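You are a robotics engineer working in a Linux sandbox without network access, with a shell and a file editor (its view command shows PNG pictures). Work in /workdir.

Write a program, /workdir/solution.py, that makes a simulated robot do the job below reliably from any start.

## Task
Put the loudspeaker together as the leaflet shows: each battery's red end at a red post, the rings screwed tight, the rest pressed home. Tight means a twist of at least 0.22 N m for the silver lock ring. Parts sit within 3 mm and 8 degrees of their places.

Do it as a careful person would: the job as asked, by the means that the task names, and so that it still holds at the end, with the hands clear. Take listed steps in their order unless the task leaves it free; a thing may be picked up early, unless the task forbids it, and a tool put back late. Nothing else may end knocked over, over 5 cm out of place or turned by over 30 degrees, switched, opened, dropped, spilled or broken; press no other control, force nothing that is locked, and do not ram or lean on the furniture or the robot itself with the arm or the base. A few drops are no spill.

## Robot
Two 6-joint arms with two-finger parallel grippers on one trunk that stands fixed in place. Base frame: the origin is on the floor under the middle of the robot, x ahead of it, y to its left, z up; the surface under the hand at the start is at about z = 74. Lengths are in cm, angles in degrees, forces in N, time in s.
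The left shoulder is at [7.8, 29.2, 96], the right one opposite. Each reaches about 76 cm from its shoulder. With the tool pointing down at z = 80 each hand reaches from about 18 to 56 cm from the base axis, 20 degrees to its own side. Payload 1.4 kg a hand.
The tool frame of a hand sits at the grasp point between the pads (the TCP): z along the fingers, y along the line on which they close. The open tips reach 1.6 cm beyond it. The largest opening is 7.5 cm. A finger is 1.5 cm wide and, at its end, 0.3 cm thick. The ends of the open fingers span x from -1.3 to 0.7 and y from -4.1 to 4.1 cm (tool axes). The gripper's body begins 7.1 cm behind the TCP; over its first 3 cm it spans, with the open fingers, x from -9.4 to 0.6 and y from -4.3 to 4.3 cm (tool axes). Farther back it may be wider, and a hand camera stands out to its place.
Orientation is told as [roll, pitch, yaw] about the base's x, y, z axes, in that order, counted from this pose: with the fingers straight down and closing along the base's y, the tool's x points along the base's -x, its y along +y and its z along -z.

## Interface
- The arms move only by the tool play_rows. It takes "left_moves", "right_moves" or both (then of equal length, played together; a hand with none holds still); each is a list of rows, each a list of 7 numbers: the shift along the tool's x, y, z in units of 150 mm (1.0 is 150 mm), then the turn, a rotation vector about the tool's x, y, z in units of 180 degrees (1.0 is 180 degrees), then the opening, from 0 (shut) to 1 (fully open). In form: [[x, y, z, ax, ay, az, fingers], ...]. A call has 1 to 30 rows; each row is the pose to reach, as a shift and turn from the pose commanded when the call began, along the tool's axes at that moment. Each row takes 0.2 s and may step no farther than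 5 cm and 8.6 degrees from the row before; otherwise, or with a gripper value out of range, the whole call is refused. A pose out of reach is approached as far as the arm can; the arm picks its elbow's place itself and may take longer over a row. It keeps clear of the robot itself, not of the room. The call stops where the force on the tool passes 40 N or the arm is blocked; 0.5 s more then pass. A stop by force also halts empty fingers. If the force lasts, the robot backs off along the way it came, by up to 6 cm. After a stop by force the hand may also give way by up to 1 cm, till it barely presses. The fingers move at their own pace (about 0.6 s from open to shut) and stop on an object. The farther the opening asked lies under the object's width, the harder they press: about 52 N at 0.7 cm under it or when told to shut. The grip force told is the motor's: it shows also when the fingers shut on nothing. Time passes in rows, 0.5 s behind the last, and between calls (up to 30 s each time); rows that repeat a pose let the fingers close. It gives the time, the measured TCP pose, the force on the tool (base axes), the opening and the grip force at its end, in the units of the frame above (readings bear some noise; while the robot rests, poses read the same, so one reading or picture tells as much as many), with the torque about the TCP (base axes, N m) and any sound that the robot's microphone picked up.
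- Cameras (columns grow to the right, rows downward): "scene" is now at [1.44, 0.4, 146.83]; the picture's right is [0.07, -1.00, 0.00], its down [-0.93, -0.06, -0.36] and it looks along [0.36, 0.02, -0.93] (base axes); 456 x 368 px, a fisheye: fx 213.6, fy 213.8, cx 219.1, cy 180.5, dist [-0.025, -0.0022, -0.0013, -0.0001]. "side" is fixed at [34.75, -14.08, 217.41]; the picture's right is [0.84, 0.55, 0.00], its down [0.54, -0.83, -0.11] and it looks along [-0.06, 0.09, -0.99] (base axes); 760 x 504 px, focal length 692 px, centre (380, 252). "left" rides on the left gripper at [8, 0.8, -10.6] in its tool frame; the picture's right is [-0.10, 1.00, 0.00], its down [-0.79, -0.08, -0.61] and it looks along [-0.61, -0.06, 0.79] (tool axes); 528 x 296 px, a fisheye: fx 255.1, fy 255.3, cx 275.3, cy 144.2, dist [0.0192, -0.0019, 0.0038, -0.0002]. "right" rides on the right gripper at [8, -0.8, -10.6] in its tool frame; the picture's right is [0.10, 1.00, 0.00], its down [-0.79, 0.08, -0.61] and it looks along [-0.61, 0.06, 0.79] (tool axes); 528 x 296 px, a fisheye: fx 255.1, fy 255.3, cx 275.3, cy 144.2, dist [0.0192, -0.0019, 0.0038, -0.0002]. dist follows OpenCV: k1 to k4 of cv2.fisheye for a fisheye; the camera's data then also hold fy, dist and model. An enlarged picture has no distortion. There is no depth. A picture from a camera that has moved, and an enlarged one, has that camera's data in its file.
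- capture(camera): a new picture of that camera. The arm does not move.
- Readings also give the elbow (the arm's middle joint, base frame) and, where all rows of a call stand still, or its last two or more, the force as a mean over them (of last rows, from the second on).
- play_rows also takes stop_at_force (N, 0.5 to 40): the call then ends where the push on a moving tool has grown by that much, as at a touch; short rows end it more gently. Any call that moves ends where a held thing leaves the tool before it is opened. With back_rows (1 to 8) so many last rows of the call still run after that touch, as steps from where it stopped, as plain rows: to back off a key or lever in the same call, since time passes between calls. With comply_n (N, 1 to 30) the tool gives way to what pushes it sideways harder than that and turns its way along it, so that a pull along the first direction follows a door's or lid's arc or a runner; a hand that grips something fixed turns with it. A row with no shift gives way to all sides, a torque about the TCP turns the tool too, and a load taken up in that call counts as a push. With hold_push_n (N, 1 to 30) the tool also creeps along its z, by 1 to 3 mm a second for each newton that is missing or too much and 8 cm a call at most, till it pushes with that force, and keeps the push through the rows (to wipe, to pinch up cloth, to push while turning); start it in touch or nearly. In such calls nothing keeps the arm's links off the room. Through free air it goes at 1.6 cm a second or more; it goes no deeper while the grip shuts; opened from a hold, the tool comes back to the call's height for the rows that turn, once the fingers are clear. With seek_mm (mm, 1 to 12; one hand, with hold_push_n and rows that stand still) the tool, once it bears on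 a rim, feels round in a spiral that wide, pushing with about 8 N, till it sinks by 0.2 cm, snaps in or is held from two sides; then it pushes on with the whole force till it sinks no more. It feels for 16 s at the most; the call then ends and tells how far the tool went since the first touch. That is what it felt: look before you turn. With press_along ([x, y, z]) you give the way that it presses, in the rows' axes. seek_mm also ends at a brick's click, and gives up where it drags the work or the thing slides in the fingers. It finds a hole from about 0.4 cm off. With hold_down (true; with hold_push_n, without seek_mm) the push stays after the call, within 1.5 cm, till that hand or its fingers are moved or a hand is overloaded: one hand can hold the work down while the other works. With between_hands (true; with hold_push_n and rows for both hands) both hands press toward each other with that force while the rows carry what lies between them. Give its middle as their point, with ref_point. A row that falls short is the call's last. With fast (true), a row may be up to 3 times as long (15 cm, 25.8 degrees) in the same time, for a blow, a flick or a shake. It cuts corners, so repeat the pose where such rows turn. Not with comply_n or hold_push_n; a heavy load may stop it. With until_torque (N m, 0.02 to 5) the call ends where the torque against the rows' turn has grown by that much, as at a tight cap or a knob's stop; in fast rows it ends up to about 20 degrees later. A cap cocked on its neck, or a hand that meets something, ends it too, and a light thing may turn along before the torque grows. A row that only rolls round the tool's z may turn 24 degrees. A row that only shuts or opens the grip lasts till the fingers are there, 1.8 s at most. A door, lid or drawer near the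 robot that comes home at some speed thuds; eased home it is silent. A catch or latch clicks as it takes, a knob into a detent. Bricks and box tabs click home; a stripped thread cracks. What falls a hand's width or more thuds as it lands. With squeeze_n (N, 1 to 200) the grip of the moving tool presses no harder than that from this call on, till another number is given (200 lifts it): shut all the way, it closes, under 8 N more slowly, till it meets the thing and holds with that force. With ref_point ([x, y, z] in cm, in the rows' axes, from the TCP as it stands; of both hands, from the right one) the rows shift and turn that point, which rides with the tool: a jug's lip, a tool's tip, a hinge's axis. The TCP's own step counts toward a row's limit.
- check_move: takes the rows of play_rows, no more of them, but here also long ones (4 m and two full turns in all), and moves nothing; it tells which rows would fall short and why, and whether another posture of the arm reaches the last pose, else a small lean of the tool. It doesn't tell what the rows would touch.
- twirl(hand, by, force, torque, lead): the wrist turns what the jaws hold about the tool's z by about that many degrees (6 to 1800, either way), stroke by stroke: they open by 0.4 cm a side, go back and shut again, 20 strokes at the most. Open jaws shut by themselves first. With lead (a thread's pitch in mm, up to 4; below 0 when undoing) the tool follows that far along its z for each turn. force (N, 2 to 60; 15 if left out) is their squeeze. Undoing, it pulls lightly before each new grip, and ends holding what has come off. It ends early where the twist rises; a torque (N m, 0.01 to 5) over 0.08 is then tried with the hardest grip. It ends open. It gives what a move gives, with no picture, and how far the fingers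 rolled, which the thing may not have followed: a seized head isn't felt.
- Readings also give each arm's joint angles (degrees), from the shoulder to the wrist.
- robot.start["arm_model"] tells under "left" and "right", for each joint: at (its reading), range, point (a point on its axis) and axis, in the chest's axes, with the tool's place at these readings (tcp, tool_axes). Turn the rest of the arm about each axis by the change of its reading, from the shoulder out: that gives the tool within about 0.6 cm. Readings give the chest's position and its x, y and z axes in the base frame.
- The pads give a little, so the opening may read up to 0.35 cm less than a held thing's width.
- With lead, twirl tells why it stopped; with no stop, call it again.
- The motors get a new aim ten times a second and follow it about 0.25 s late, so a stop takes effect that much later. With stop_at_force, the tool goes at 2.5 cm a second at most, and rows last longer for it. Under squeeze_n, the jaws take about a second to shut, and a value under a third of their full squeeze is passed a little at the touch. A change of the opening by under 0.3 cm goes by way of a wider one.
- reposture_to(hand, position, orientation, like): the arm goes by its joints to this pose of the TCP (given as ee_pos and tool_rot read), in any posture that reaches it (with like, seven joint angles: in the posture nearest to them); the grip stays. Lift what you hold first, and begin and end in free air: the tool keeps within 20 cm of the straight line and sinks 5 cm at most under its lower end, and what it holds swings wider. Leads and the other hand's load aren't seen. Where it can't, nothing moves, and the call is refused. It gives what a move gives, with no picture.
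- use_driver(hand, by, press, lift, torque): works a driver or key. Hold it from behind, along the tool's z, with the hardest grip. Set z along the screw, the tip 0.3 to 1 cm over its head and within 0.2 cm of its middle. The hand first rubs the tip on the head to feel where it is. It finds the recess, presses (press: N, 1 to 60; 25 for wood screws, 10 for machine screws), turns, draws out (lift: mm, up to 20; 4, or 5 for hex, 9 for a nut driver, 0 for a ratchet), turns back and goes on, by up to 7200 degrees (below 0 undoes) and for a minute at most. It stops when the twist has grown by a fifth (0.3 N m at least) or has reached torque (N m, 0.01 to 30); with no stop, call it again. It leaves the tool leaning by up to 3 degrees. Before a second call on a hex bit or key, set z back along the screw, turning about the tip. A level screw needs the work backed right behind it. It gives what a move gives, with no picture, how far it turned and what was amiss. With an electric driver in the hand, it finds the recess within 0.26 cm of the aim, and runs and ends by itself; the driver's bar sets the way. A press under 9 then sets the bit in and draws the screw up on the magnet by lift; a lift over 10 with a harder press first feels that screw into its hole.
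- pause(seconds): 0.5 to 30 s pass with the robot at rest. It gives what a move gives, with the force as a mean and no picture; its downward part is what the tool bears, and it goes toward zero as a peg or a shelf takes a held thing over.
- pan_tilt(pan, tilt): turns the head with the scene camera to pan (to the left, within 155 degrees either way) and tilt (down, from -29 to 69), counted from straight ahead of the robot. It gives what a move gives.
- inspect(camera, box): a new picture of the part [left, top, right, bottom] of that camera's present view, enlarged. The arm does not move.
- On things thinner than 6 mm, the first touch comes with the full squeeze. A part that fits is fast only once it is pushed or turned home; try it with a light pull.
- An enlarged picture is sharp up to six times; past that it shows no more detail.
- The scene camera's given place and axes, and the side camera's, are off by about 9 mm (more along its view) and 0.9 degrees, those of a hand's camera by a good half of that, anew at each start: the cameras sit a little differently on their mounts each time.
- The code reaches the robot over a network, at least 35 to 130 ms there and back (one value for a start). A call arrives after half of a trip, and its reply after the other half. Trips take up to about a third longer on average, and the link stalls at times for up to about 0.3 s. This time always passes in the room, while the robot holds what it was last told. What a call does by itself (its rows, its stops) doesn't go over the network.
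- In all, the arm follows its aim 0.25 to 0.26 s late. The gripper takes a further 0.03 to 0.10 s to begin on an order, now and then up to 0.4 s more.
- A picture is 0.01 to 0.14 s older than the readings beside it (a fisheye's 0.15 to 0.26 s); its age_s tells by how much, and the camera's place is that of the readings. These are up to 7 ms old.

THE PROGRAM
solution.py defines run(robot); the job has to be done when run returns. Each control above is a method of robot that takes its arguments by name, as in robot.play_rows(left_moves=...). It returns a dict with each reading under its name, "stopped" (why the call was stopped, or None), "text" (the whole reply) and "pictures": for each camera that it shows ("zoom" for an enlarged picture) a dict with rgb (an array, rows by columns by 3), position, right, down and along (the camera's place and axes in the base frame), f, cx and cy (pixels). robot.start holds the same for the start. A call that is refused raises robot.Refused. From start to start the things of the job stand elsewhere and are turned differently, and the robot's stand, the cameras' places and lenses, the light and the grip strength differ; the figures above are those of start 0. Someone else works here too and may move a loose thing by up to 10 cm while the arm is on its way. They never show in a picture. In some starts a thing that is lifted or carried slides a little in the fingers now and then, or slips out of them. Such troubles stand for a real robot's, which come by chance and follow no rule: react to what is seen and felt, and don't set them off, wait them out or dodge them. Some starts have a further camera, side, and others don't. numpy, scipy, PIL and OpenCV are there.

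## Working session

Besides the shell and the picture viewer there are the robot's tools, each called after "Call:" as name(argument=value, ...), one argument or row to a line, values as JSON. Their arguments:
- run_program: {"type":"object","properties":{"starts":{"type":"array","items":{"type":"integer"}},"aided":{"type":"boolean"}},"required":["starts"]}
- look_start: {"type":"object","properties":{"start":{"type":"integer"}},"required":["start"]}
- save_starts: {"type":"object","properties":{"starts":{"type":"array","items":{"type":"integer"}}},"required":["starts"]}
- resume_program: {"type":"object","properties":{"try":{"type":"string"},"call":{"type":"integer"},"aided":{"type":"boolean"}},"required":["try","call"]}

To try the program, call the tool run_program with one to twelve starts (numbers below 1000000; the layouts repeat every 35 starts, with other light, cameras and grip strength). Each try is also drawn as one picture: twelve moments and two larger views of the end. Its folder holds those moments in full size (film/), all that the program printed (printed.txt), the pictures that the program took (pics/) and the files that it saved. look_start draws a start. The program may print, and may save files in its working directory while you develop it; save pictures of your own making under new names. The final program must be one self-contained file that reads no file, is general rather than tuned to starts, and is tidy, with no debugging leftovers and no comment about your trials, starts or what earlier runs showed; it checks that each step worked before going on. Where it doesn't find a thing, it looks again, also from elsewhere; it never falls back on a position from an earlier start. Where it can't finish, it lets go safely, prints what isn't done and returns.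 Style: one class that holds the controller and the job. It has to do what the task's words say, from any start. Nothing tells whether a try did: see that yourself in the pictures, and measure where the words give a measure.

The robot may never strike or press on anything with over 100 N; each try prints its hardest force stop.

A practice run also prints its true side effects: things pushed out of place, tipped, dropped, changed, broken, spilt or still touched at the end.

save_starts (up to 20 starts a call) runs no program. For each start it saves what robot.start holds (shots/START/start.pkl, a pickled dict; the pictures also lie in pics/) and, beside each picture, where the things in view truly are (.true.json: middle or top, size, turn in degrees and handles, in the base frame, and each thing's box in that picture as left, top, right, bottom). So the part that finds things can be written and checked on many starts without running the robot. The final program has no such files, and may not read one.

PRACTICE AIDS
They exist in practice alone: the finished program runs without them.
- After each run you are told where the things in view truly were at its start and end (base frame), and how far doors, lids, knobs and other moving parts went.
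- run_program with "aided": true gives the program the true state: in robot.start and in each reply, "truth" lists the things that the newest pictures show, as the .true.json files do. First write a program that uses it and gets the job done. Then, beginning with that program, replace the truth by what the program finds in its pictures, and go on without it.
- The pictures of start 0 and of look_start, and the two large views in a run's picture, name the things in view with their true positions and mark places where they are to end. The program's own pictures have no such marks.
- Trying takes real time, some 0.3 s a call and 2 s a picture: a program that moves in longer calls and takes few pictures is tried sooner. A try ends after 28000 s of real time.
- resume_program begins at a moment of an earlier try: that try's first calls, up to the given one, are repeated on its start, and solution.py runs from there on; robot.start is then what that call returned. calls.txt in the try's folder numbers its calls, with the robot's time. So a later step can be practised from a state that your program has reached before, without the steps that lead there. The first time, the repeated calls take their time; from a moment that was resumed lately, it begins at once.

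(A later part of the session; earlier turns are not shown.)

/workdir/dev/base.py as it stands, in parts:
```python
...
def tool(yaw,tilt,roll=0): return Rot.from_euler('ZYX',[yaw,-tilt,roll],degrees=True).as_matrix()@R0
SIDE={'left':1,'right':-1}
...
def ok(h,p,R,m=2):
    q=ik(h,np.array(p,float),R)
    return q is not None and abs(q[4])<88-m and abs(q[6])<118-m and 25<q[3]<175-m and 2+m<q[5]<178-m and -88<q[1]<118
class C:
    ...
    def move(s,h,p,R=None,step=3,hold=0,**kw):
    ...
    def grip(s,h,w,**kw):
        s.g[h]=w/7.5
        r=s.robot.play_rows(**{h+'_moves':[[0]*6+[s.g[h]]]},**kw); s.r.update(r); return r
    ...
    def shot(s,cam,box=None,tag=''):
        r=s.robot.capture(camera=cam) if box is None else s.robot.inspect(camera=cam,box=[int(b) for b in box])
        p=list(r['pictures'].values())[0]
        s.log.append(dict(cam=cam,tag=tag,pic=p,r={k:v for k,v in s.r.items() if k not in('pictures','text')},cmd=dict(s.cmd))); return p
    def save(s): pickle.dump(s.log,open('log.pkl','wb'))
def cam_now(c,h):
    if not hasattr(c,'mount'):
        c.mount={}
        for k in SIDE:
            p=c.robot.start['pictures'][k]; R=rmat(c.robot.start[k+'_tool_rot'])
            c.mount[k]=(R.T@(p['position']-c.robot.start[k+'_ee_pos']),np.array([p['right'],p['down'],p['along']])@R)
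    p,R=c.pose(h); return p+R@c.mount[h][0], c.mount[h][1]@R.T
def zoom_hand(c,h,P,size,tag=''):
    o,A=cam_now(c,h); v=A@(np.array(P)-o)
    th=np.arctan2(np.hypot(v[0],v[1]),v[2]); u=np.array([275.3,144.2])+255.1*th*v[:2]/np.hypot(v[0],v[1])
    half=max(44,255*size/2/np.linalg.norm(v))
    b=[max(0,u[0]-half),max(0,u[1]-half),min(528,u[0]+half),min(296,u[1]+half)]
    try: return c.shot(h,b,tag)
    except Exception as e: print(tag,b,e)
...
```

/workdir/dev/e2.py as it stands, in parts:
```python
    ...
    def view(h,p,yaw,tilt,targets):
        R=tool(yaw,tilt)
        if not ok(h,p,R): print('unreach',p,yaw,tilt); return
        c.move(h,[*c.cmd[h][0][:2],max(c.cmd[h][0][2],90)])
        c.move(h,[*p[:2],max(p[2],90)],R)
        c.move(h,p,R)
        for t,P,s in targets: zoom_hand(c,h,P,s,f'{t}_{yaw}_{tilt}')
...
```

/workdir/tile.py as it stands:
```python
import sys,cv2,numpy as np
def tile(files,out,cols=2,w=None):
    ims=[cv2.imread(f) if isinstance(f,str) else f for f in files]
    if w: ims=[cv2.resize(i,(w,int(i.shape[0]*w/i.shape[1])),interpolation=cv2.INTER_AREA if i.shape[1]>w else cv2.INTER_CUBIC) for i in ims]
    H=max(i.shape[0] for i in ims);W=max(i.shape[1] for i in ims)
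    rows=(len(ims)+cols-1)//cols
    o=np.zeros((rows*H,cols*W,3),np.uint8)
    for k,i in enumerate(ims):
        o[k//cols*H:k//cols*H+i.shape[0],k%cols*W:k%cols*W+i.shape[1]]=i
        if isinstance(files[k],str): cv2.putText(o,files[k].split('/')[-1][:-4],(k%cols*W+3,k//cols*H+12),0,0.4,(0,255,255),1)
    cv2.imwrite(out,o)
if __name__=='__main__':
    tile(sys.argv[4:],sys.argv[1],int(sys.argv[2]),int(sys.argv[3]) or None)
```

View /workdir/v.png

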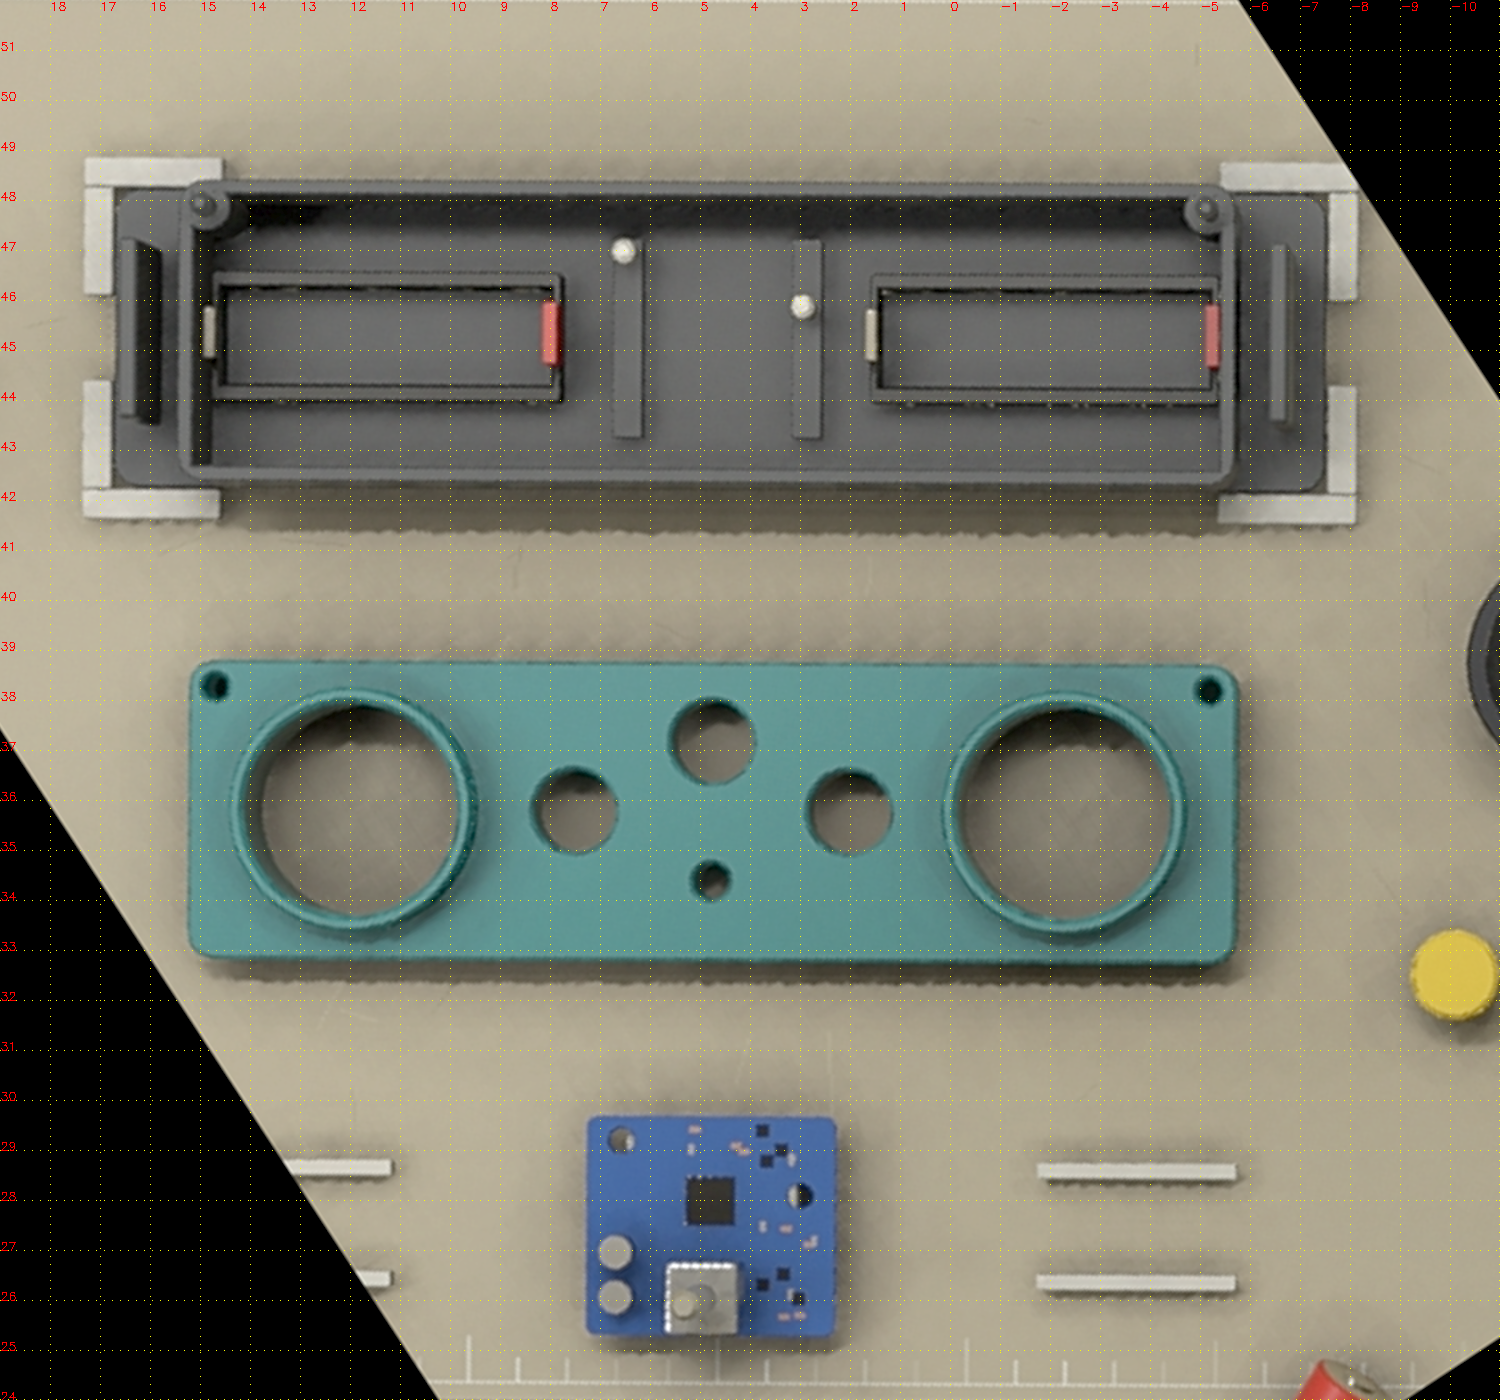

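```bash
mkdir -p /workdir/src; cd /workdir; cat > src/10_geometry.py <<'EOF'
"""Assembles the portable loudspeaker with two arms, guided by the head and hand cameras.

Lengths are in cm and angles in degrees.  A pose is a 4 x 4 matrix.
"""
from functools import lru_cache
from types import SimpleNamespace as Record

import cv2
import numpy as np
from scipy import ndimage
from scipy.optimize import least_squares
from scipy.spatial.transform import Rotation

X, Y, Z = np.eye(3)


# ---------------------------------------------------------------- poses

def turn(axis, degrees):
    """The pose that turns about an axis through the origin."""
    return twist(np.r_[0, 0, 0, unit(axis) * np.radians(degrees)])


def twist(six):
    """The pose of a shift and a rotation vector (radians)."""
    pose = np.eye(4)
    pose[:3, :3] = cv2.Rodrigues(np.array(six[3:], float))[0]
    pose[:3, 3] = six[:3]
    return pose


def untwist(pose):
    return np.r_[pose[:3, 3], Rotation.from_matrix(pose[:3, :3]).as_rotvec()]


def shift(*vector):
    pose = np.eye(4)
    pose[:3, 3] = np.ravel(vector)
    return pose


def inverse(pose):
    back = np.eye(4)
    back[:3, :3] = pose[:3, :3].T
    back[:3, 3] = -pose[:3, 3] @ pose[:3, :3]
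    return back


def apply(pose, points):
    return np.asarray(points, float) @ pose[:3, :3].T + pose[:3, 3]


def placed(pose, point):
    """The same orientation at another point."""
    return shift(np.asarray(point) - pose[:3, 3]) @ pose


def unit(vectors):
    vectors = np.asarray(vectors, float)
    return vectors / (np.linalg.norm(vectors, axis=-1, keepdims=True) + 1e-12)


def length(vector):
    return float(np.linalg.norm(vector))


def angle(a, b):
    return float(np.degrees(np.arccos(np.clip(unit(a) @ unit(b), -1, 1))))


def swing(a, b):
    """The least rotation that takes direction a to direction b."""
    axis = np.cross(a, b)
    if length(axis) < 1e-9:
        axis = np.cross(a, X if abs(unit(a)[0]) < 0.9 else Y)
    return turn(axis, angle(a, b))


def heading(vector):
    return float(np.degrees(np.arctan2(vector[1], vector[0])))


def wrap(degrees):
    return (degrees + 180) % 360 - 180


def apart(a, b):
    """Distance and angle between two poses."""
    six = untwist(inverse(a) @ b)
    return length(six[:3]), np.degrees(length(six[3:]))


def between(a, b, share):
    return a @ twist(untwist(inverse(a) @ b) * share)


# ---------------------------------------------------------------- solid models

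VOXEL = 0.05
AIR, DARK, LIGHT, TEAL, BLUE, PURPLE, RED, ORANGE, YELLOW = range(9)


def lathe(colour, profile, at=(0, 0), core=(0, 0)):
    """A solid whose (radius, z) profile runs round a point or a core rectangle. AIR cuts away."""
    return Record(colour=colour, profile=np.array(profile, float), at=np.array(at, float),
                  core=np.array(core, float))


def rod(colour, radius, low, high, at=(0, 0), bevel=0.0, core=(0, 0)):
    top = [(radius, high - bevel), (radius - bevel, high)] if bevel else [(radius, high)]
    return lathe(colour, [(radius, low)] + top, at, core)


def block(colour, size, low, high, at=(0, 0), corner=0.02, bevel=0.0):
    return rod(colour, corner, low, high, at, bevel, np.array(size) / 2 - corner)


def outline(solid):
    """Mesh edges of one solid: ends, the normals of the two faces, and whether it is a crease."""
    steps = 12 if solid.profile[:, 0].max() > 0.7 else 5 if solid.profile[:, 0].max() > 0.1 else 1
    corners = [(1, 1), (-1, 1), (-1, -1), (1, -1)]
    count = steps + 1 if solid.core.any() else steps
    bearing = np.concatenate([(k + np.arange(count) / steps) * np.pi / 2 for k in range(4)])
    hub = solid.at + np.repeat(corners, count, axis=0) * solid.core
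    radius, z = solid.profile.T
    grid = np.empty((len(bearing), len(z), 3))
    grid[..., :2] = hub[:, None] + np.c_[np.cos(bearing), np.sin(bearing)][:, None] * radius[:, None]
    grid[..., 2] = z
    slope = np.vstack([(1, 0), unit(np.diff(solid.profile, axis=0)), (-1, 0)])
    middle = (bearing + np.r_[bearing[1:], 2 * np.pi]) / 2
    face = np.empty((len(bearing), len(slope), 3))
    face[..., :2] = np.c_[np.cos(middle), np.sin(middle)][:, None] * slope[:, 1:]
    face[..., 2] = -slope[:, 0]
    if solid.colour == AIR:
        face = -face
    rings = grid, np.roll(grid, -1, 0), face[:, :-1], face[:, 1:]
    ribs = grid[:, :-1], grid[:, 1:], face[:, 1:-1], np.roll(face, 1, 0)[:, 1:-1]
    start, end, one, other = (np.vstack([a.reshape(-1, 3), b.reshape(-1, 3)]) for a, b in zip(rings, ribs))
    return start, end, one, other, np.sum(one * other, 1) < 0.85


def build_shape(solids, spacing=0.12, frame=np.eye(4)):
    """Voxels, edge samples and surface points of solids that are given in `frame`."""
    start, end, one, other, crease = map(np.concatenate, zip(*map(outline, solids)))
    low = start.min(0) - 0.3
    voxels = np.zeros(np.ceil((start.max(0) + 0.3 - low) / VOXEL).astype(int), np.uint8)
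    x, y, z = (low[k] + (np.arange(voxels.shape[k]) + 0.5) * VOXEL for k in range(3))
    for solid in solids:
        dx = np.abs(x - solid.at[0])[:, None] - solid.core[0]
        dy = np.abs(y - solid.at[1])[None, :] - solid.core[1]
        distance = np.hypot(dx.clip(0), dy.clip(0)) + np.maximum(dx, dy).clip(None, 0)
        radius = np.interp(z, solid.profile[:, 1], solid.profile[:, 0], -99, -99)
        for k in np.flatnonzero(radius > -99):
            voxels[distance <= radius[k], k] = solid.colour
    shape = Record(voxels=voxels, into=shift(-low) @ inverse(frame))

    span = np.linalg.norm(end - start, axis=1)
    counts = np.ceil(span / spacing).astype(int)
    edge = np.repeat(np.arange(len(span)), counts)
    share = np.concatenate([(np.arange(n) + 0.5) / n for n in counts if n])[:, None]
    points = apply(frame, start[edge] * (1 - share) + end[edge] * share)
    around = unit(np.argwhere(np.ones((4, 4, 4))) - 1.5)
    free = colours_at(shape, points[:, None] + 0.1 * around) == AIR
    keep = (free.mean(1) > 0.1) & (free.mean(1) < 0.95)
    rotation = frame[:3, :3].T
    shape.edge, shape.share = edge[keep], share[keep]
    shape.points = points[keep]
    shape.clear = shape.points + 0.07 * unit(free[keep] @ around)
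    shape.tangents = unit(end - start)[shape.edge] @ rotation
    shape.faces = one[shape.edge] @ rotation, other[shape.edge] @ rotation
    shape.crease = crease[shape.edge]
    shape.weights = (span / counts.clip(1))[shape.edge]

    skin = (np.argwhere((voxels > 0) & ~ndimage.binary_erosion(voxels > 0)) + 0.5) * VOXEL
    _, first = np.unique((skin / 0.25).astype(int) @ [1, 1000, 1000000], return_index=True)
    shape.skin = apply(inverse(shape.into), skin[first])
    shape.low, shape.high = shape.points.min(0), shape.points.max(0)
    shape.middle, shape.radius = (shape.low + shape.high) / 2, length(shape.high - shape.low) / 2
    return shape


def colours_at(shape, points):
    cell = (apply(shape.into, points) / VOXEL).astype(np.int32)
    size = shape.voxels.shape
    return shape.voxels[tuple(cell[..., k].clip(0, size[k] - 1) for k in range(3))]


def cast(shape, origins, directions):
    """The colour that each ray (in the shape's frame) meets first; AIR where it meets nothing."""
    ends = (np.array([shape.low - 0.1, shape.high + 0.1])[:, None] - origins) / (directions + 1e-9)
    near, far = ends.min(0).max(1).clip(0), ends.max(0).min(1)
    found = np.zeros(len(directions), np.uint8)
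    rays = np.flatnonzero(far > near)
    origins = np.broadcast_to(origins, directions.shape)
    while len(rays):
        depth = near[rays, None] + np.arange(16) * 0.08
        met = colours_at(shape, origins[rays, None] + depth[..., None] * directions[rays, None])
        found[rays] = met[np.arange(len(rays)), (met > 0).argmax(1)]
        near[rays] += 16 * 0.08
        rays = rays[(found[rays] == AIR) & (near[rays] < far[rays])]
    return found


def visible_edges(bodies, eye, screens=()):
    """Edge samples (points, tangents, lengths, indices) of (shape, pose) bodies seen from `eye`."""
    seen = []
    for shape, pose in bodies:
        sight = apply(inverse(pose), eye) - shape.points
        one, other = (np.sum(sight * face, 1) > 0 for face in shape.faces)
        index = np.flatnonzero((one != other) | (shape.crease & one))
        for screen, place in [(shape, pose)] + [b for b in [*bodies, *screens] if b[1] is not pose]:
            local = apply(inverse(place) @ pose, shape.clear[index])
            index = index[cast(screen, local, unit(apply(inverse(place), eye) - local)) == AIR]
        seen.append((apply(pose, shape.points[index]), shape.tangents[index] @ pose[:3, :3].T,
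                     shape.weights[index], index))
    return tuple(map(np.concatenate, zip(*seen)))
EOF
cat > dev/models.py <<'EOF'
# parametric models for measuring
D=dict(
baffle=dict(W=6.,L=21.,t=1.2,cr=.5,bv=.05,cy=7.15,ro=2.45,ri=2.1,h=2.0,cb=.1,ci=.1,ty=2.75,tr=.85,hb=.05,ux=1.4,sx=-1.4,sr=.36,px=2.45,py=9.95,pr=.27),
case=dict(W=6.,L=21.,H=2.8,cr=.5,wall=.25,fl=.4,PL=24.2,by=11.4,bw=3.6,bt=.3,bh=3.0,ay=6.6,aw=2.0,al=6.6,at=.25,ah=1.2,ry=1.8,rw=.6,rl=4.,rh=1.2,p1=1.7,p2=.6,pr=.23,ph=1.9,px=2.45,py=9.95,qr=.24,qh=3.7,sr=.5,
          ew=1.2,et=.3,eh=2.0,jx=3.05,jy=12.15,jt=.55,jh=.7,ja=2.75,jb=2.15),
board=dict(W=4.4,L=5.,t=.16,cr=.2,p1=1.7,p2=.6,ry=1.8,hr=.26,sx=-1.4,kx=-1.4,kw=1.4,kh=1.1,sr=.3,sh=4.,c1=-.5,c2=-1.4,cy=1.9,cR=.35,ch=1.1,ix=.5,iw=1.,ih=.28),
woofer=dict(r0=1.3,b0=.1,z1=.9,r1=1.4,r2=2.05,z2=1.75,z3=2.0,R=2.35,H=2.6,bv=.06,ri=2.0,zi=2.4,ry=1.6,rc=.62),
ring=dict(R=2.8,H=1.9,bv=.08,r1=2.4,z1=1.55,r2=2.1,z2=1.2,r3=2.45),
grille=dict(R=2.35,H=1.,bv=.08,r1=2.05,z1=.3),
tweeter=dict(r0=.8,b0=.08,z1=.9,R=1.15,H=1.9,bv=.08,rc=.72),
tube=dict(r0=.8,b0=.08,z1=1.5,R=1.,H=2.2,bv=.04,ri=.6,ci=.14),
knob=dict(R=.9,H=1.5,bv=.1),
bumper=dict(W=5.8,L=1.6,H=3.2,cr=.4,bv=.05),
battery=dict(R=.9,L=6.5,red=1.3,bv=.08),
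)
def solids(k,d):
    d=Record(**d)
    if k=='baffle':
        s=[block(TEAL,(d.W,d.L),0,d.t,corner=d.cr,bevel=d.bv)]
        for y in(-1,1):
            s+=[rod(TEAL,d.ro,d.t,d.h,(0,y*d.cy),d.cb),lathe(AIR,[(d.ri,0),(d.ri,d.h-d.ci),(d.ri+d.ci,d.h+.001)],(0,y*d.cy))]
        for r,at in[(d.tr,(0,d.ty)),(d.tr,(0,-d.ty)),(d.tr,(d.ux,0)),(d.sr,(d.sx,0)),(d.pr,(d.px,d.py)),(d.pr,(d.px,-d.py))]:
            s.append(lathe(AIR,[(r,0),(r,d.t-d.hb),(r+d.hb,d.t+.001)],at))
        return s
    if k=='case':
        s=[block(DARK,(d.W,d.PL),0,d.fl,corner=d.cr),block(DARK,(d.W,d.L),d.fl,d.H,corner=d.cr),block(AIR,(d.W-2*d.wall,d.L-2*d.wall),d.fl,d.H,corner=d.cr-d.wall)]
        for y in(-1,1):
            s+=[block(DARK,(d.bw,d.bt),d.fl,d.bh,(0,y*d.by)),block(DARK,(d.aw+2*d.at,d.al+2*d.at),d.fl,d.ah,(0,y*d.ay)),block(AIR,(d.aw,d.al),d.fl,d.ah,(0,y*d.ay)),
                block(DARK,(d.rl,d.rw),d.fl,d.rh,(0,y*d.ry)),rod(DARK,d.sr,d.fl,d.H,(d.px,y*d.py)),rod(DARK,d.qr,d.H,d.qh,(d.px,y*d.py),.1),
                block(RED,(d.ew,d.et),d.ah,d.eh,(0,y*d.ay-d.al/2-d.et/2)),block(LIGHT,(d.ew-.2,d.et),d.ah,d.eh,(0,y*d.ay+d.al/2+d.et/2))]
            for x in(-1,1):
                s+=[block(LIGHT,(d.jt,d.ja),0,d.jh,(x*(d.jx+d.jt/2),y*(d.jy+d.jt-d.ja/2))),block(LIGHT,(d.jb,d.jt),0,d.jh,(x*(d.jx-d.jb/2),y*(d.jy+d.jt/2)))]
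        return s+[rod(LIGHT,d.pr,d.rh,d.ph,(d.p1,d.ry),.1),rod(LIGHT,d.pr,d.rh,d.ph,(d.p2,-d.ry),.1)]
    if k=='board':
        return [block(BLUE,(d.W,d.L),0,d.t,corner=d.cr),rod(AIR,d.hr,0,d.t,(d.p1,d.ry)),rod(AIR,d.hr,0,d.t,(d.p2,-d.ry)),block(LIGHT,(d.kw,d.kw),d.t,d.kh,(d.kx,0)),rod(LIGHT,d.sr,d.kh,d.sh,(d.sx,0),.08),
                rod(LIGHT,d.cR,d.t,d.ch,(d.c1,d.cy)),rod(LIGHT,d.cR,d.t,d.ch,(d.c2,d.cy)),block(DARK,(d.iw,d.iw),d.t,d.ih,(d.ix,0))]
    if k=='woofer':
        return [lathe(LIGHT,[(d.r0-d.b0,0),(d.r0,d.b0),(d.r0,d.z1)]),lathe(DARK,[(d.r1,d.z1),(d.r2,d.z2),(d.r2,d.z3),(d.R,d.z3+.001),(d.R,d.H-d.bv),(d.R-d.bv,d.H)]),rod(AIR,d.ri,d.zi,d.H),rod(YELLOW,d.ry,d.zi-.1,d.zi),rod(DARK,d.rc,d.zi-.1,d.zi)]
    if k=='ring':
        return [rod(LIGHT,d.R,0,d.H,bevel=d.bv),lathe(AIR,[(d.r3,0),(d.r3,d.z2),(d.r2,d.z2+.001),(d.r2,d.z1),(d.r1,d.z1+.001),(d.r1,d.H)])]
    if k=='grille':
        return [lathe(DARK,[(d.r1,0),(d.r1,d.z1),(d.R,d.z1+.001),(d.R,d.H-d.bv),(d.R-d.bv,d.H)])]
    if k=='tweeter':
        return [lathe(DARK,[(d.r0-d.b0,0),(d.r0,d.b0),(d.r0,d.z1)]),rod(ORANGE,d.R,d.z1,d.H,bevel=d.bv),rod(DARK,d.rc,d.H-.1,d.H)]
    if k=='tube':
        return [lathe(LIGHT,[(d.r0-d.b0,0),(d.r0,d.b0),(d.r0,d.z1),(d.R,d.z1+.001),(d.R,d.H-d.bv),(d.R-d.bv,d.H)]),lathe(AIR,[(d.ri,0),(d.ri,d.H-d.ci),(d.ri+d.ci,d.H+.001)])]
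    if k=='knob': return [rod(YELLOW,d.R,0,d.H,bevel=d.bv)]
    if k=='bumper': return [block(ORANGE,(d.W,d.L),0,d.H,corner=d.cr,bevel=d.bv)]
    if k=='battery': return [lathe(PURPLE,[(d.R-d.bv,0),(d.R,d.bv),(d.R,d.L-d.red)]),rod(RED,d.R,d.L-d.red,d.L,bevel=d.bv)]
EOF
cat > src/20_vision.py <<'EOF'


# ---------------------------------------------------------------- fitting models to pictures

def make_view(rgb, f, centre, pose):
    """A pinhole picture; `pose` has the picture's right, down and along as its axes."""
    return Record(image=rgb.astype(np.float32), f=f, centre=np.array(centre, float), pose=pose,
                  usable=np.ones(rgb.shape[:2], np.float32))


def project(view, points):
    local = apply(inverse(view.pose), points)
    return view.f * local[..., :2] / local[..., 2:].clip(0.5) + view.centre


def sight_lines(view, pixels):
    flat = (np.asarray(pixels, float) - view.centre) / view.f
    return unit(np.concatenate([flat, np.ones_like(flat[..., :1])], -1) @ view.pose[:3, :3].T)


def sample(image, pixels, outside=None):
    """Bilinear samples at a 2-d array of pixels."""
    border = cv2.BORDER_REPLICATE if outside is None else cv2.BORDER_CONSTANT
    return cv2.remap(image, pixels.astype(np.float32), None, cv2.INTER_LINEAR, borderMode=border,
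                     borderValue=outside or 0)


def contrast_image(view, blur):
    """Colours on a scale on which edges between dark faces count as much as those between light ones."""
    logs = np.log(cv2.GaussianBlur(view.image, (0, 0), blur) + 40)
    grey = logs.mean(2, keepdims=True)
    return grey + 1.6 * (logs - grey)


def project_edges(view, edges):
    """The usable edge samples with their pixels and normals in the picture."""
    points, tangents, weights, _ = edges
    pixels = project(view, points)
    along = project(view, points + 0.01 * tangents) - pixels
    keep = sample(view.usable, pixels[None], 0)[0] > 0.99 if len(points) else np.zeros(0, bool)
    return keep, pixels[keep], unit(along[keep])[:, ::-1] * [1, -1], weights[keep]


def nearest_edges(image, pixels, normals, reach):
    """Offset (px) and contrast of the likeliest picture edge along each normal."""
    steps = np.arange(-np.ceil(2 * reach) - 2, np.ceil(2 * reach) + 2.1, 0.5)
    lines = pixels[:, None] + steps[:, None] * normals[:, None]
    aside = normals[:, None, ::-1] * [1.5, -1.5]
    colours = sum(sample(image, lines + k * aside) for k in (-1, 0, 1)) / 3
    slope = np.linalg.norm(colours[:, 2:] - colours[:, :-2], axis=2)
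    before, here, after, steps = slope[:, :-2], slope[:, 1:-1], slope[:, 2:], steps[2:-2]
    merit = ((here >= before) & (here > after)) * here / (here + 0.08) * np.exp(-0.5 * (steps / reach) ** 2)
    best = np.arange(len(pixels)), merit.argmax(1)
    before, here, after = before[best], here[best], after[best]
    offset = steps[best[1]] + 0.25 * ((after - before) / (2 * here - before - after + 1e-6)).clip(-1, 1)
    return offset, here * (merit[best] > 0)


def fit_pose(view, edges_at, pose, spread, reach=0.15, pivot=(0, 0, 0), prior=None):
    """Moves a model till its edges lie on the picture's.

    `edges_at(eye)` gives the edge samples in the model's frame, `spread` the uncertainty of `prior`
    (three shifts and three turns about `pivot`, in the view's outer axes) and `reach` that of `pose`.
    The result tells the pose, the share of the edges that were found and the information matrix.
    """
    prior = pose if prior is None else prior
    stiffness = np.diag(1 / np.r_[spread[:3], np.radians(spread[3:])] ** 2)
    scale = view.f / length(apply(pose, pivot) - view.pose[:3, 3])
    result = Record(pose=pose, support=0.0, seen=0.0, information=0 * stiffness)
    reaches = np.geomspace(max(reach * scale, 2.0), 1.0, 4)
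    for reach in np.r_[reaches, 1.0]:
        image = contrast_image(view, max(0.7, reach / 4))
        points, tangents, weights, index = edges_at(apply(inverse(pose), view.pose[:3, 3]))
        for _ in range(3):
            edges = apply(pose, points), tangents @ pose[:3, :3].T, weights, index
            keep, pixels, normals, lengths = project_edges(view, edges)
            if keep.sum() < 12:
                return result
            offset, contrast = nearest_edges(image, pixels, normals, reach)
            spots, centre = edges[0][keep], apply(pose, pivot)
            local = apply(inverse(view.pose), spots)
            pull = np.c_[normals, -np.sum(normals * local[:, :2], 1) / local[:, 2]] * view.f / local[:, 2:]
            pull = pull @ view.pose[:3, :3].T
            jacobian = np.c_[pull, np.cross(spots - centre, pull)]
            strength = contrast ** 2 / (contrast ** 2 + 0.04 ** 2)
            drift = np.r_[centre - apply(prior, pivot), untwist(pose @ inverse(prior))[3:]]
            step = np.zeros(6)
            for _ in range(4):
                agree = 1 / (1 + ((offset - jacobian @ step) / (0.7 * reach)) ** 2)
                weighted = jacobian.T * (lengths * strength * agree ** 2 * 3 / reach ** 2)
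                step = np.linalg.solve(weighted @ jacobian + stiffness, weighted @ offset - stiffness @ drift)
            pose = shift(centre + step[:3]) @ twist(np.r_[0, 0, 0, step[3:]]) @ shift(-centre) @ pose
    found = strength / (1 + (offset / 1.5) ** 4)
    return Record(pose=pose, support=float(found @ lengths / lengths.sum()), seen=float(lengths.sum()),
                  information=weighted @ jacobian)


def look_at(view, point, radius, step):
    """The view turned to face `point` and resampled to `step` cm a pixel there."""
    line = point - view.pose[:3, 3]
    pose = placed(swing(view.pose[:3, 2], line) @ view.pose, view.pose[:3, 3])
    half = int(radius / step)
    patch = make_view(np.zeros((2 * half + 1,) * 2 + (3,)), length(line) / step, (half, half), pose)
    grid = np.stack(np.meshgrid(*[np.arange(2 * half + 1)] * 2), -1)
    pixels = project(view, pose[:3, 3] + 10 * sight_lines(patch, grid))
    patch.image = sample(cv2.GaussianBlur(view.image, (0, 0), max(0.3, 0.4 * view.f / patch.f)), pixels)
    patch.usable = sample(view.usable, pixels, 0)
    return patch


def edge_maps(patch):
    """How strongly each pixel looks like an edge, for eight directions of the normal."""
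    image = contrast_image(patch, 0.7)
    dx, dy = (cv2.Sobel(image, cv2.CV_32F, k, 1 - k) / 8 for k in (1, 0))
    maps = []
    for bearing in np.arange(8) * np.pi / 8:
        across = np.linalg.norm(dx * np.cos(bearing) + dy * np.sin(bearing), axis=2)
        along = np.linalg.norm(dy * np.cos(bearing) - dx * np.sin(bearing), axis=2)
        slope = (across - 0.7 * along).clip(0)
        slope = cv2.GaussianBlur(slope / (slope + 0.05), (0, 0), 0.6)
        maps.append(np.where(patch.usable > 0.99, slope - 0.6 * cv2.blur(slope, (9, 9)), 0.1))
    return np.array(maps, np.float32)


def slide(maps, layers, pixels, weights, margin):
    """The weighted sum of maps[layer] under a set of pixels, for every shift up to `margin`."""
    padded = np.pad(maps, [(0, 0), (margin, margin), (margin, margin)])
    total = np.zeros((2 * margin + 1,) * 2, np.float32)
    pixels = np.rint(pixels).astype(int).clip(0, maps.shape[1] - 1)
    for layer, (x, y), weight in zip(layers, pixels, weights.astype(np.float32)):
        total += weight * padded[layer, y:y + 2 * margin + 1, x:x + 2 * margin + 1]
    return total


def slide_edges(patch, maps, edges, margin):
    """Mean edge response of a model for every shift of its picture."""
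    points, tangents, weights, _ = edges
    skip = len(points) // 500 + 1
    pixels = project(patch, points[::skip])
    along = project(patch, points[::skip] + 0.01 * tangents[::skip]) - pixels
    layers = np.rint(np.arctan2(-along[:, 0], along[:, 1]) * 8 / np.pi).astype(int) % 8
    return slide(maps, layers, pixels, weights[::skip] / weights[::skip].sum(), margin)


def moved_edges(edges_at, pose, eye):
    points, tangents, weights, index = edges_at(apply(inverse(pose), eye))
    return apply(pose, points), tangents @ pose[:3, :3].T, weights, index


def search_pose(view, edges_at, poses, pivot, radius, doubt, step):
    """The best of some poses, each also swung about the camera by up to `doubt` cm at the pivot."""
    eye = view.pose[:3, 3]
    patch = look_at(view, apply(poses[0], pivot), radius + doubt, step)
    maps, margin = edge_maps(patch), int(doubt / step)
    found = []
    for pose in poses:
        scores = slide_edges(patch, maps, moved_edges(edges_at, pose, eye), margin)
        row, column = np.unravel_index(scores.argmax(), scores.shape)
        line = sight_lines(patch, patch.centre + [column - margin, row - margin])
        found.append((scores.max(), shift(eye) @ swing(patch.pose[:3, 2], line) @ shift(-eye) @ pose))
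    return [pose for _, pose in sorted(found, key=lambda item: -item[0])]
EOF
cat > dev/vis.py <<'EOF'
import pickle,json,time,sys,glob
for f in sorted(glob.glob('/workdir/src/[12]*.py')): exec(compile(open(f).read(),f,'exec'))
np.set_printoptions(precision=2,suppress=True,linewidth=170)
sys.path.insert(0,'/workdir')
from tile import tile
def pic_view(p):
    T=np.eye(4); T[:3,:3]=Rotation.from_matrix(np.array([p['right'],p['down'],p['along']]).T).as_matrix(); T[:3,3]=p['position']
    return make_view(p['rgb'],p['f'],(p['cx']-.5,p['cy']-.5),T)
def file_view(f):
    p=json.load(open(f+'.json')); p['rgb']=cv2.imread(f+'.png')[...,::-1]; return pic_view(p)
def draw(view,items,s=1.5,gamma=.7,text=''):
    im=cv2.resize((255*(view.image[...,::-1].clip(0,255)/255)**gamma).astype(np.uint8),None,fx=s,fy=s,interpolation=cv2.INTER_CUBIC)
    for k,(edges_at,pose) in enumerate(items):
        e=moved_edges(edges_at,pose,view.pose[:3,3]); keep,px,n,w=project_edges(view,e)
        for u in (px+.5)*s-.5: cv2.circle(im,(int(u[0]*16),int(u[1]*16)),8,[(0,0,255),(0,255,0),(255,0,255),(0,255,255)][k%4],-1,cv2.LINE_AA,4)
    cv2.putText(im,text,(3,14),0,.5,(0,255,255))
    return im
def E(shape): return lambda eye: visible_edges([(shape,np.eye(4))],eye)
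EOF
cat > dev/t.py <<'EOF'
exec(open('dev/vis.py').read()); exec(open('dev/models.py').read())
t=time.time(); S={k:build_shape(solids(k,D[k])) for k in D}; print(time.time()-t,{k:(len(s.points),len(s.skin)) for k,s in S.items()})
L=pickle.load(open('runs/006_start7/log.pkl','rb'))
P={'baffle':shift(32.7,.2,75.1),'case':shift(42.2,.2,75.1),'board':shift(24.4,.2,75.9)}
ims=[]
for i,k in [(0,'baffle'),(0,'case'),(4,'case'),(8,'case'),(9,'baffle'),(10,'board')]:
    v=pic_view(L[i]['pic']); t=time.time()
    eye=v.pose[:3,3]; c=P[k][:3,3]+([0,7,0] if i in(8,9) else 0); piv=c-P[k][:3,3]
    hyp=[shift(c)@shift(unit(eye-c)*d)@turn(eye-c,a)@shift(-c)@P[k] for a in(0,-3,3,-6,6) for d in(0,-1,1)]
    p=search_pose(v,E(S[k]),hyp,piv,S[k].radius,4,.1)[0]; t1=time.time()-t
    r=fit_pose(v,E(S[k]),p,np.array([3,3,3,10,10,10.]),.25,piv); print(i,k,r.support,t1,time.time()-t,untwist(inverse(P[k])@r.pose)*[1,1,1,57.3,57.3,57.3])
    ims.append(draw(v,[(E(S[k]),r.pose)],1.2))
tile(ims,'v.png',3)
EOF
python3 dev/t.py
```

```text
1.0567433834075928 {'baffle': (8738, 5666), 'case': (9524, 11234), 'board': (1756, 677), 'woofer': (3132, 1074), 'ring': (3264, 1404), 'grille': (1344, 794), 'tweeter': (1344, 340), 'tube': (2592, 331), 'knob': (816, 230), 'bumper': (1066, 961), 'battery': (2976, 754)}
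0 baffle 0.871266344244641 0.3663473129272461 0.6350917816162109 [ 0.67 -3.5  -1.01 -5.08 -7.02 -1.59]
0 case 0.6504159248138734 0.49071216583251953 0.8316206932067871 [ 0.34 -3.7  -0.14 -5.48 -0.93 -2.2 ]
4 case 0.6637867129982067 0.49352526664733887 0.8105862140655518 [ 1.06 -4.19  0.79 -9.11 -3.07 -4.47]
8 case 0.5489476804811121 0.4893503189086914 0.8386719226837158 [ 1.6  -2.46  1.17 -4.51 -6.85 -1.5 ]
9 baffle 0.6600413763229025 0.2717478275299072 0.5211935043334961 [ 1.67 -2.7  -0.27 -2.86 -9.07 -1.23]
10 board 0.7201414249083594 0.13796496391296387 0.2805626392364502 [ 0.21 -4.5   2.03 -6.63 -7.52 -1.03]
```

View /workdir/v.png

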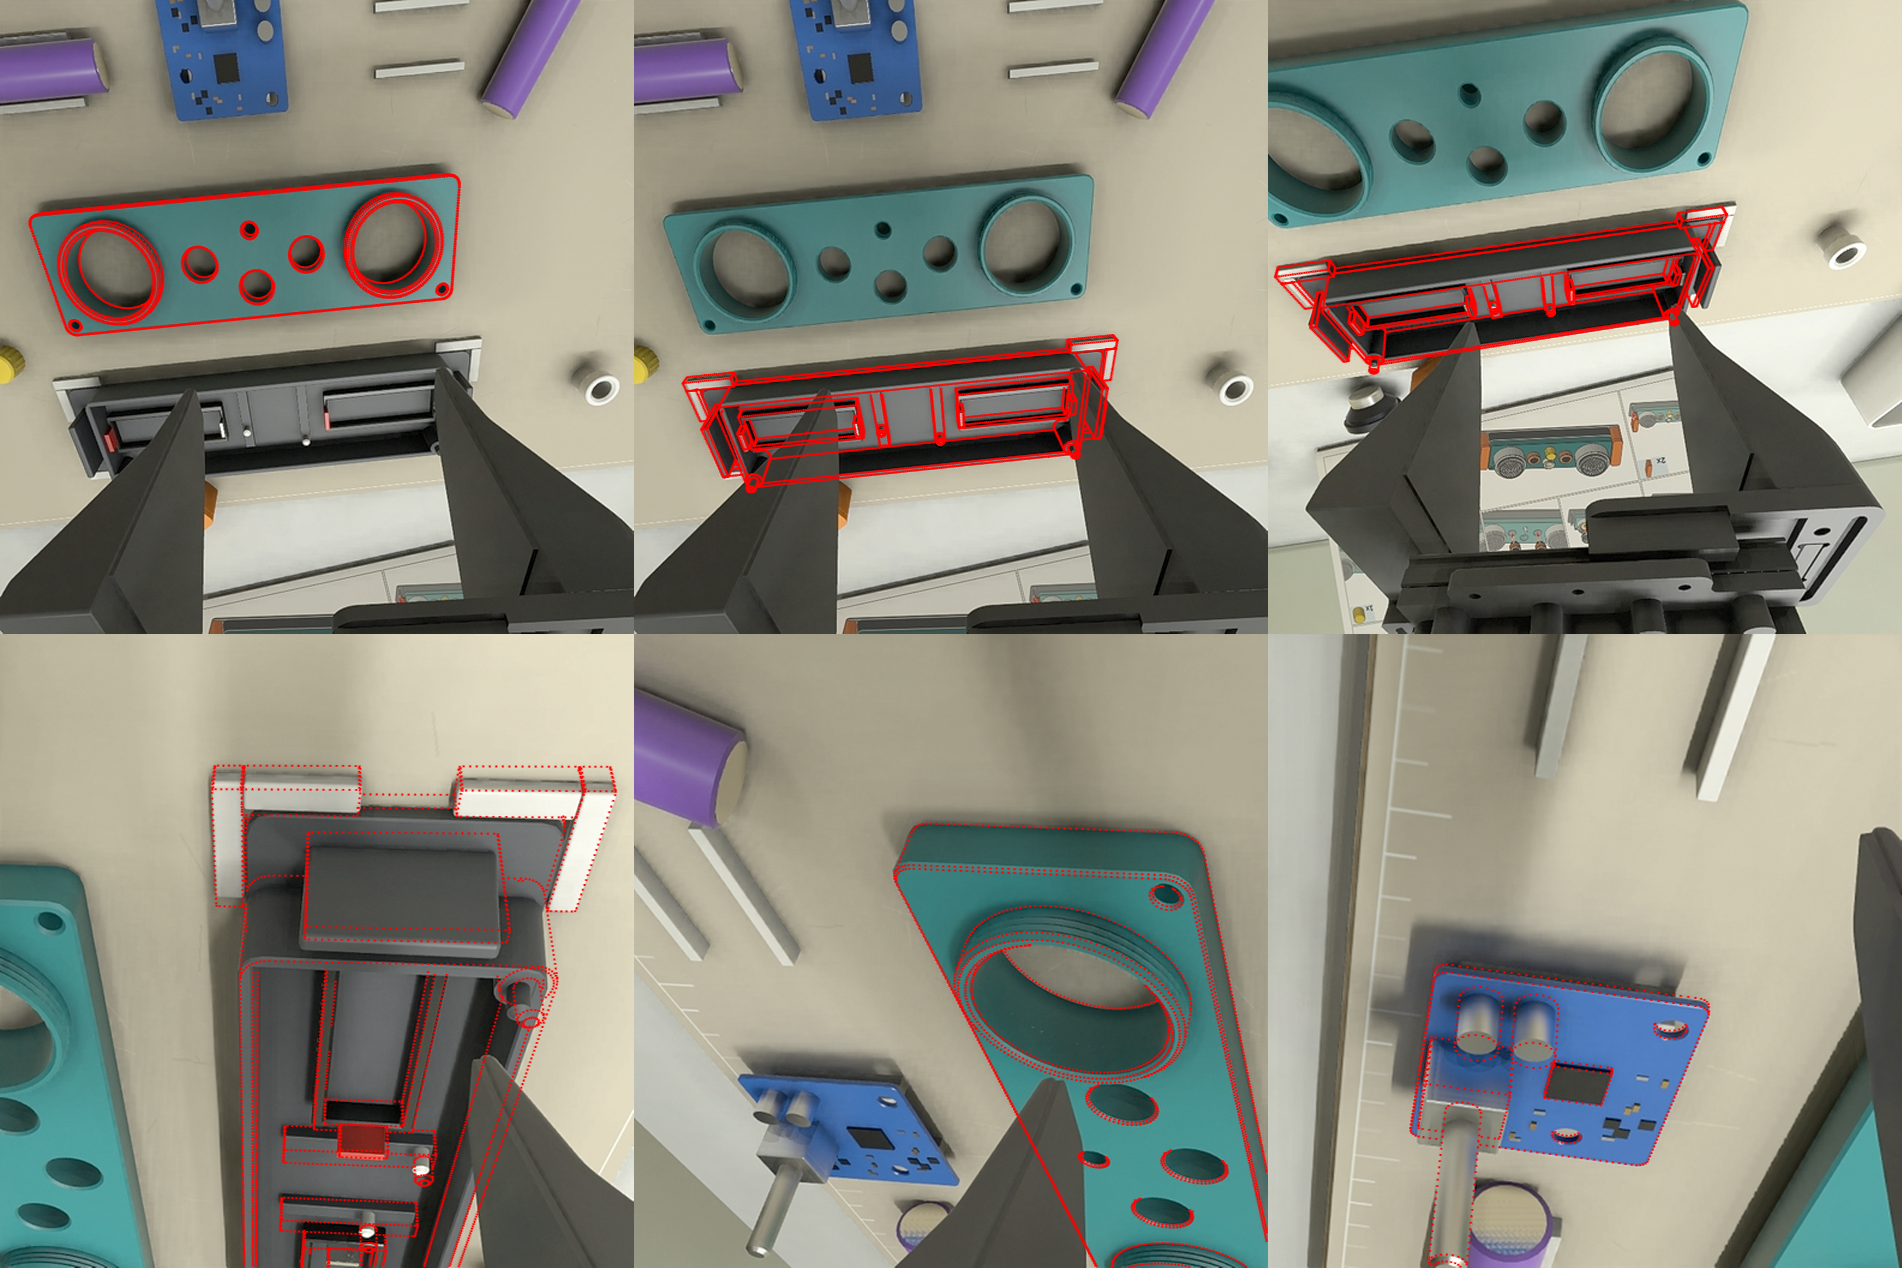

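```bash
cd /workdir; cat > dev/e3.py <<'EOF'
def run(robot):
    t0=time.time()
    c=C(robot); rng=np.random.default_rng(int(robot.start['left_ee_pos'][0]*100))
    b=[t for t in robot.start['truth'] if 'baffle' in t['name']][0]['centre']; K=np.array([b[0]+4.7,b[1],76.5])
    moves=[]
    om=c.move
    def mv(h,*a,**k):
        r=om(h,*a,**k); moves.append((h,c.cmd[h],c.pose(h),r[h+'_joint angles'],r[h+'_ft_force'],r[h+'_moment'],r['t'])); return r
    c.move=mv
    c.move('right',[26,-34,97],tool(0,0));c.move('left',[26,34,97],tool(0,0))
    for h in SIDE:
        s=SIDE[h]
        c.move(h,[K[0]-3,K[1]+s*18,100],tool(0,75))
        for w in(7.5,4,1.5,0):
            c.grip(h,w); c.shot(h,[185,70,365,250],f'finger{w}')
        c.grip(h,7.5); c.move(h,[K[0]-8,K[1]+s*18,93],tool(0,20))
        n=0
        while n<11:
            p=np.array([rng.uniform(K[0]-18,K[0]+8),K[1]+s*rng.uniform(-5,28),rng.uniform(85,90)]); R=tool(rng.uniform(-130,60)*s,rng.uniform(-10,42),rng.normal()*5)
            if not ok(h,p,R,4): continue
            o=p+R@[8,0,-10.6]; v=R.T@(K-o); al=np.array([-.61,0,.79]); dn=np.array([-.79,0,-.61])
            if v@al<5 or abs(v[1]/(v@al))>.7 or not -.55<(v@dn)/(v@al)<-.1 or o[0]<14: continue
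            p0,Ra=c.cmd[h]; rv=Rot.from_matrix(Ra.T@R).as_rotvec()
            if not all(ok(h,p0+(p-p0)*u,Ra@Rot.from_rotvec(rv*u).as_matrix(),1) for u in np.linspace(0.1,1,10)): continue
            c.move(h,p,R); zoom_hand(c,h,K,30,'kit'); n+=1
        for k in range(24):
            d=rng.normal(size=3)*[.1,.3,.6][k%3]; w=rng.normal(size=3)*[.3,.6,1.5][k%3]
            p=c.cmd[h][0]+d; R=Rot.from_rotvec(w,degrees=True).as_matrix()@c.cmd[h][1]
            if ok(h,p,R) and p[2]>84.5: c.move(h,p,R,hold=k%2*2)
        c.move(h,[*c.cmd[h][0][:2],92]); c.move(h,[26,34*s,97],tool(0,0))
    c.log.append(dict(tag='moves',moves=moves,truth=robot.start['truth']))
    print(time.time()-t0)
    c.save()
EOF
cat dev/base.py dev/e3.py > solution.py
```

```text
(no output)
```

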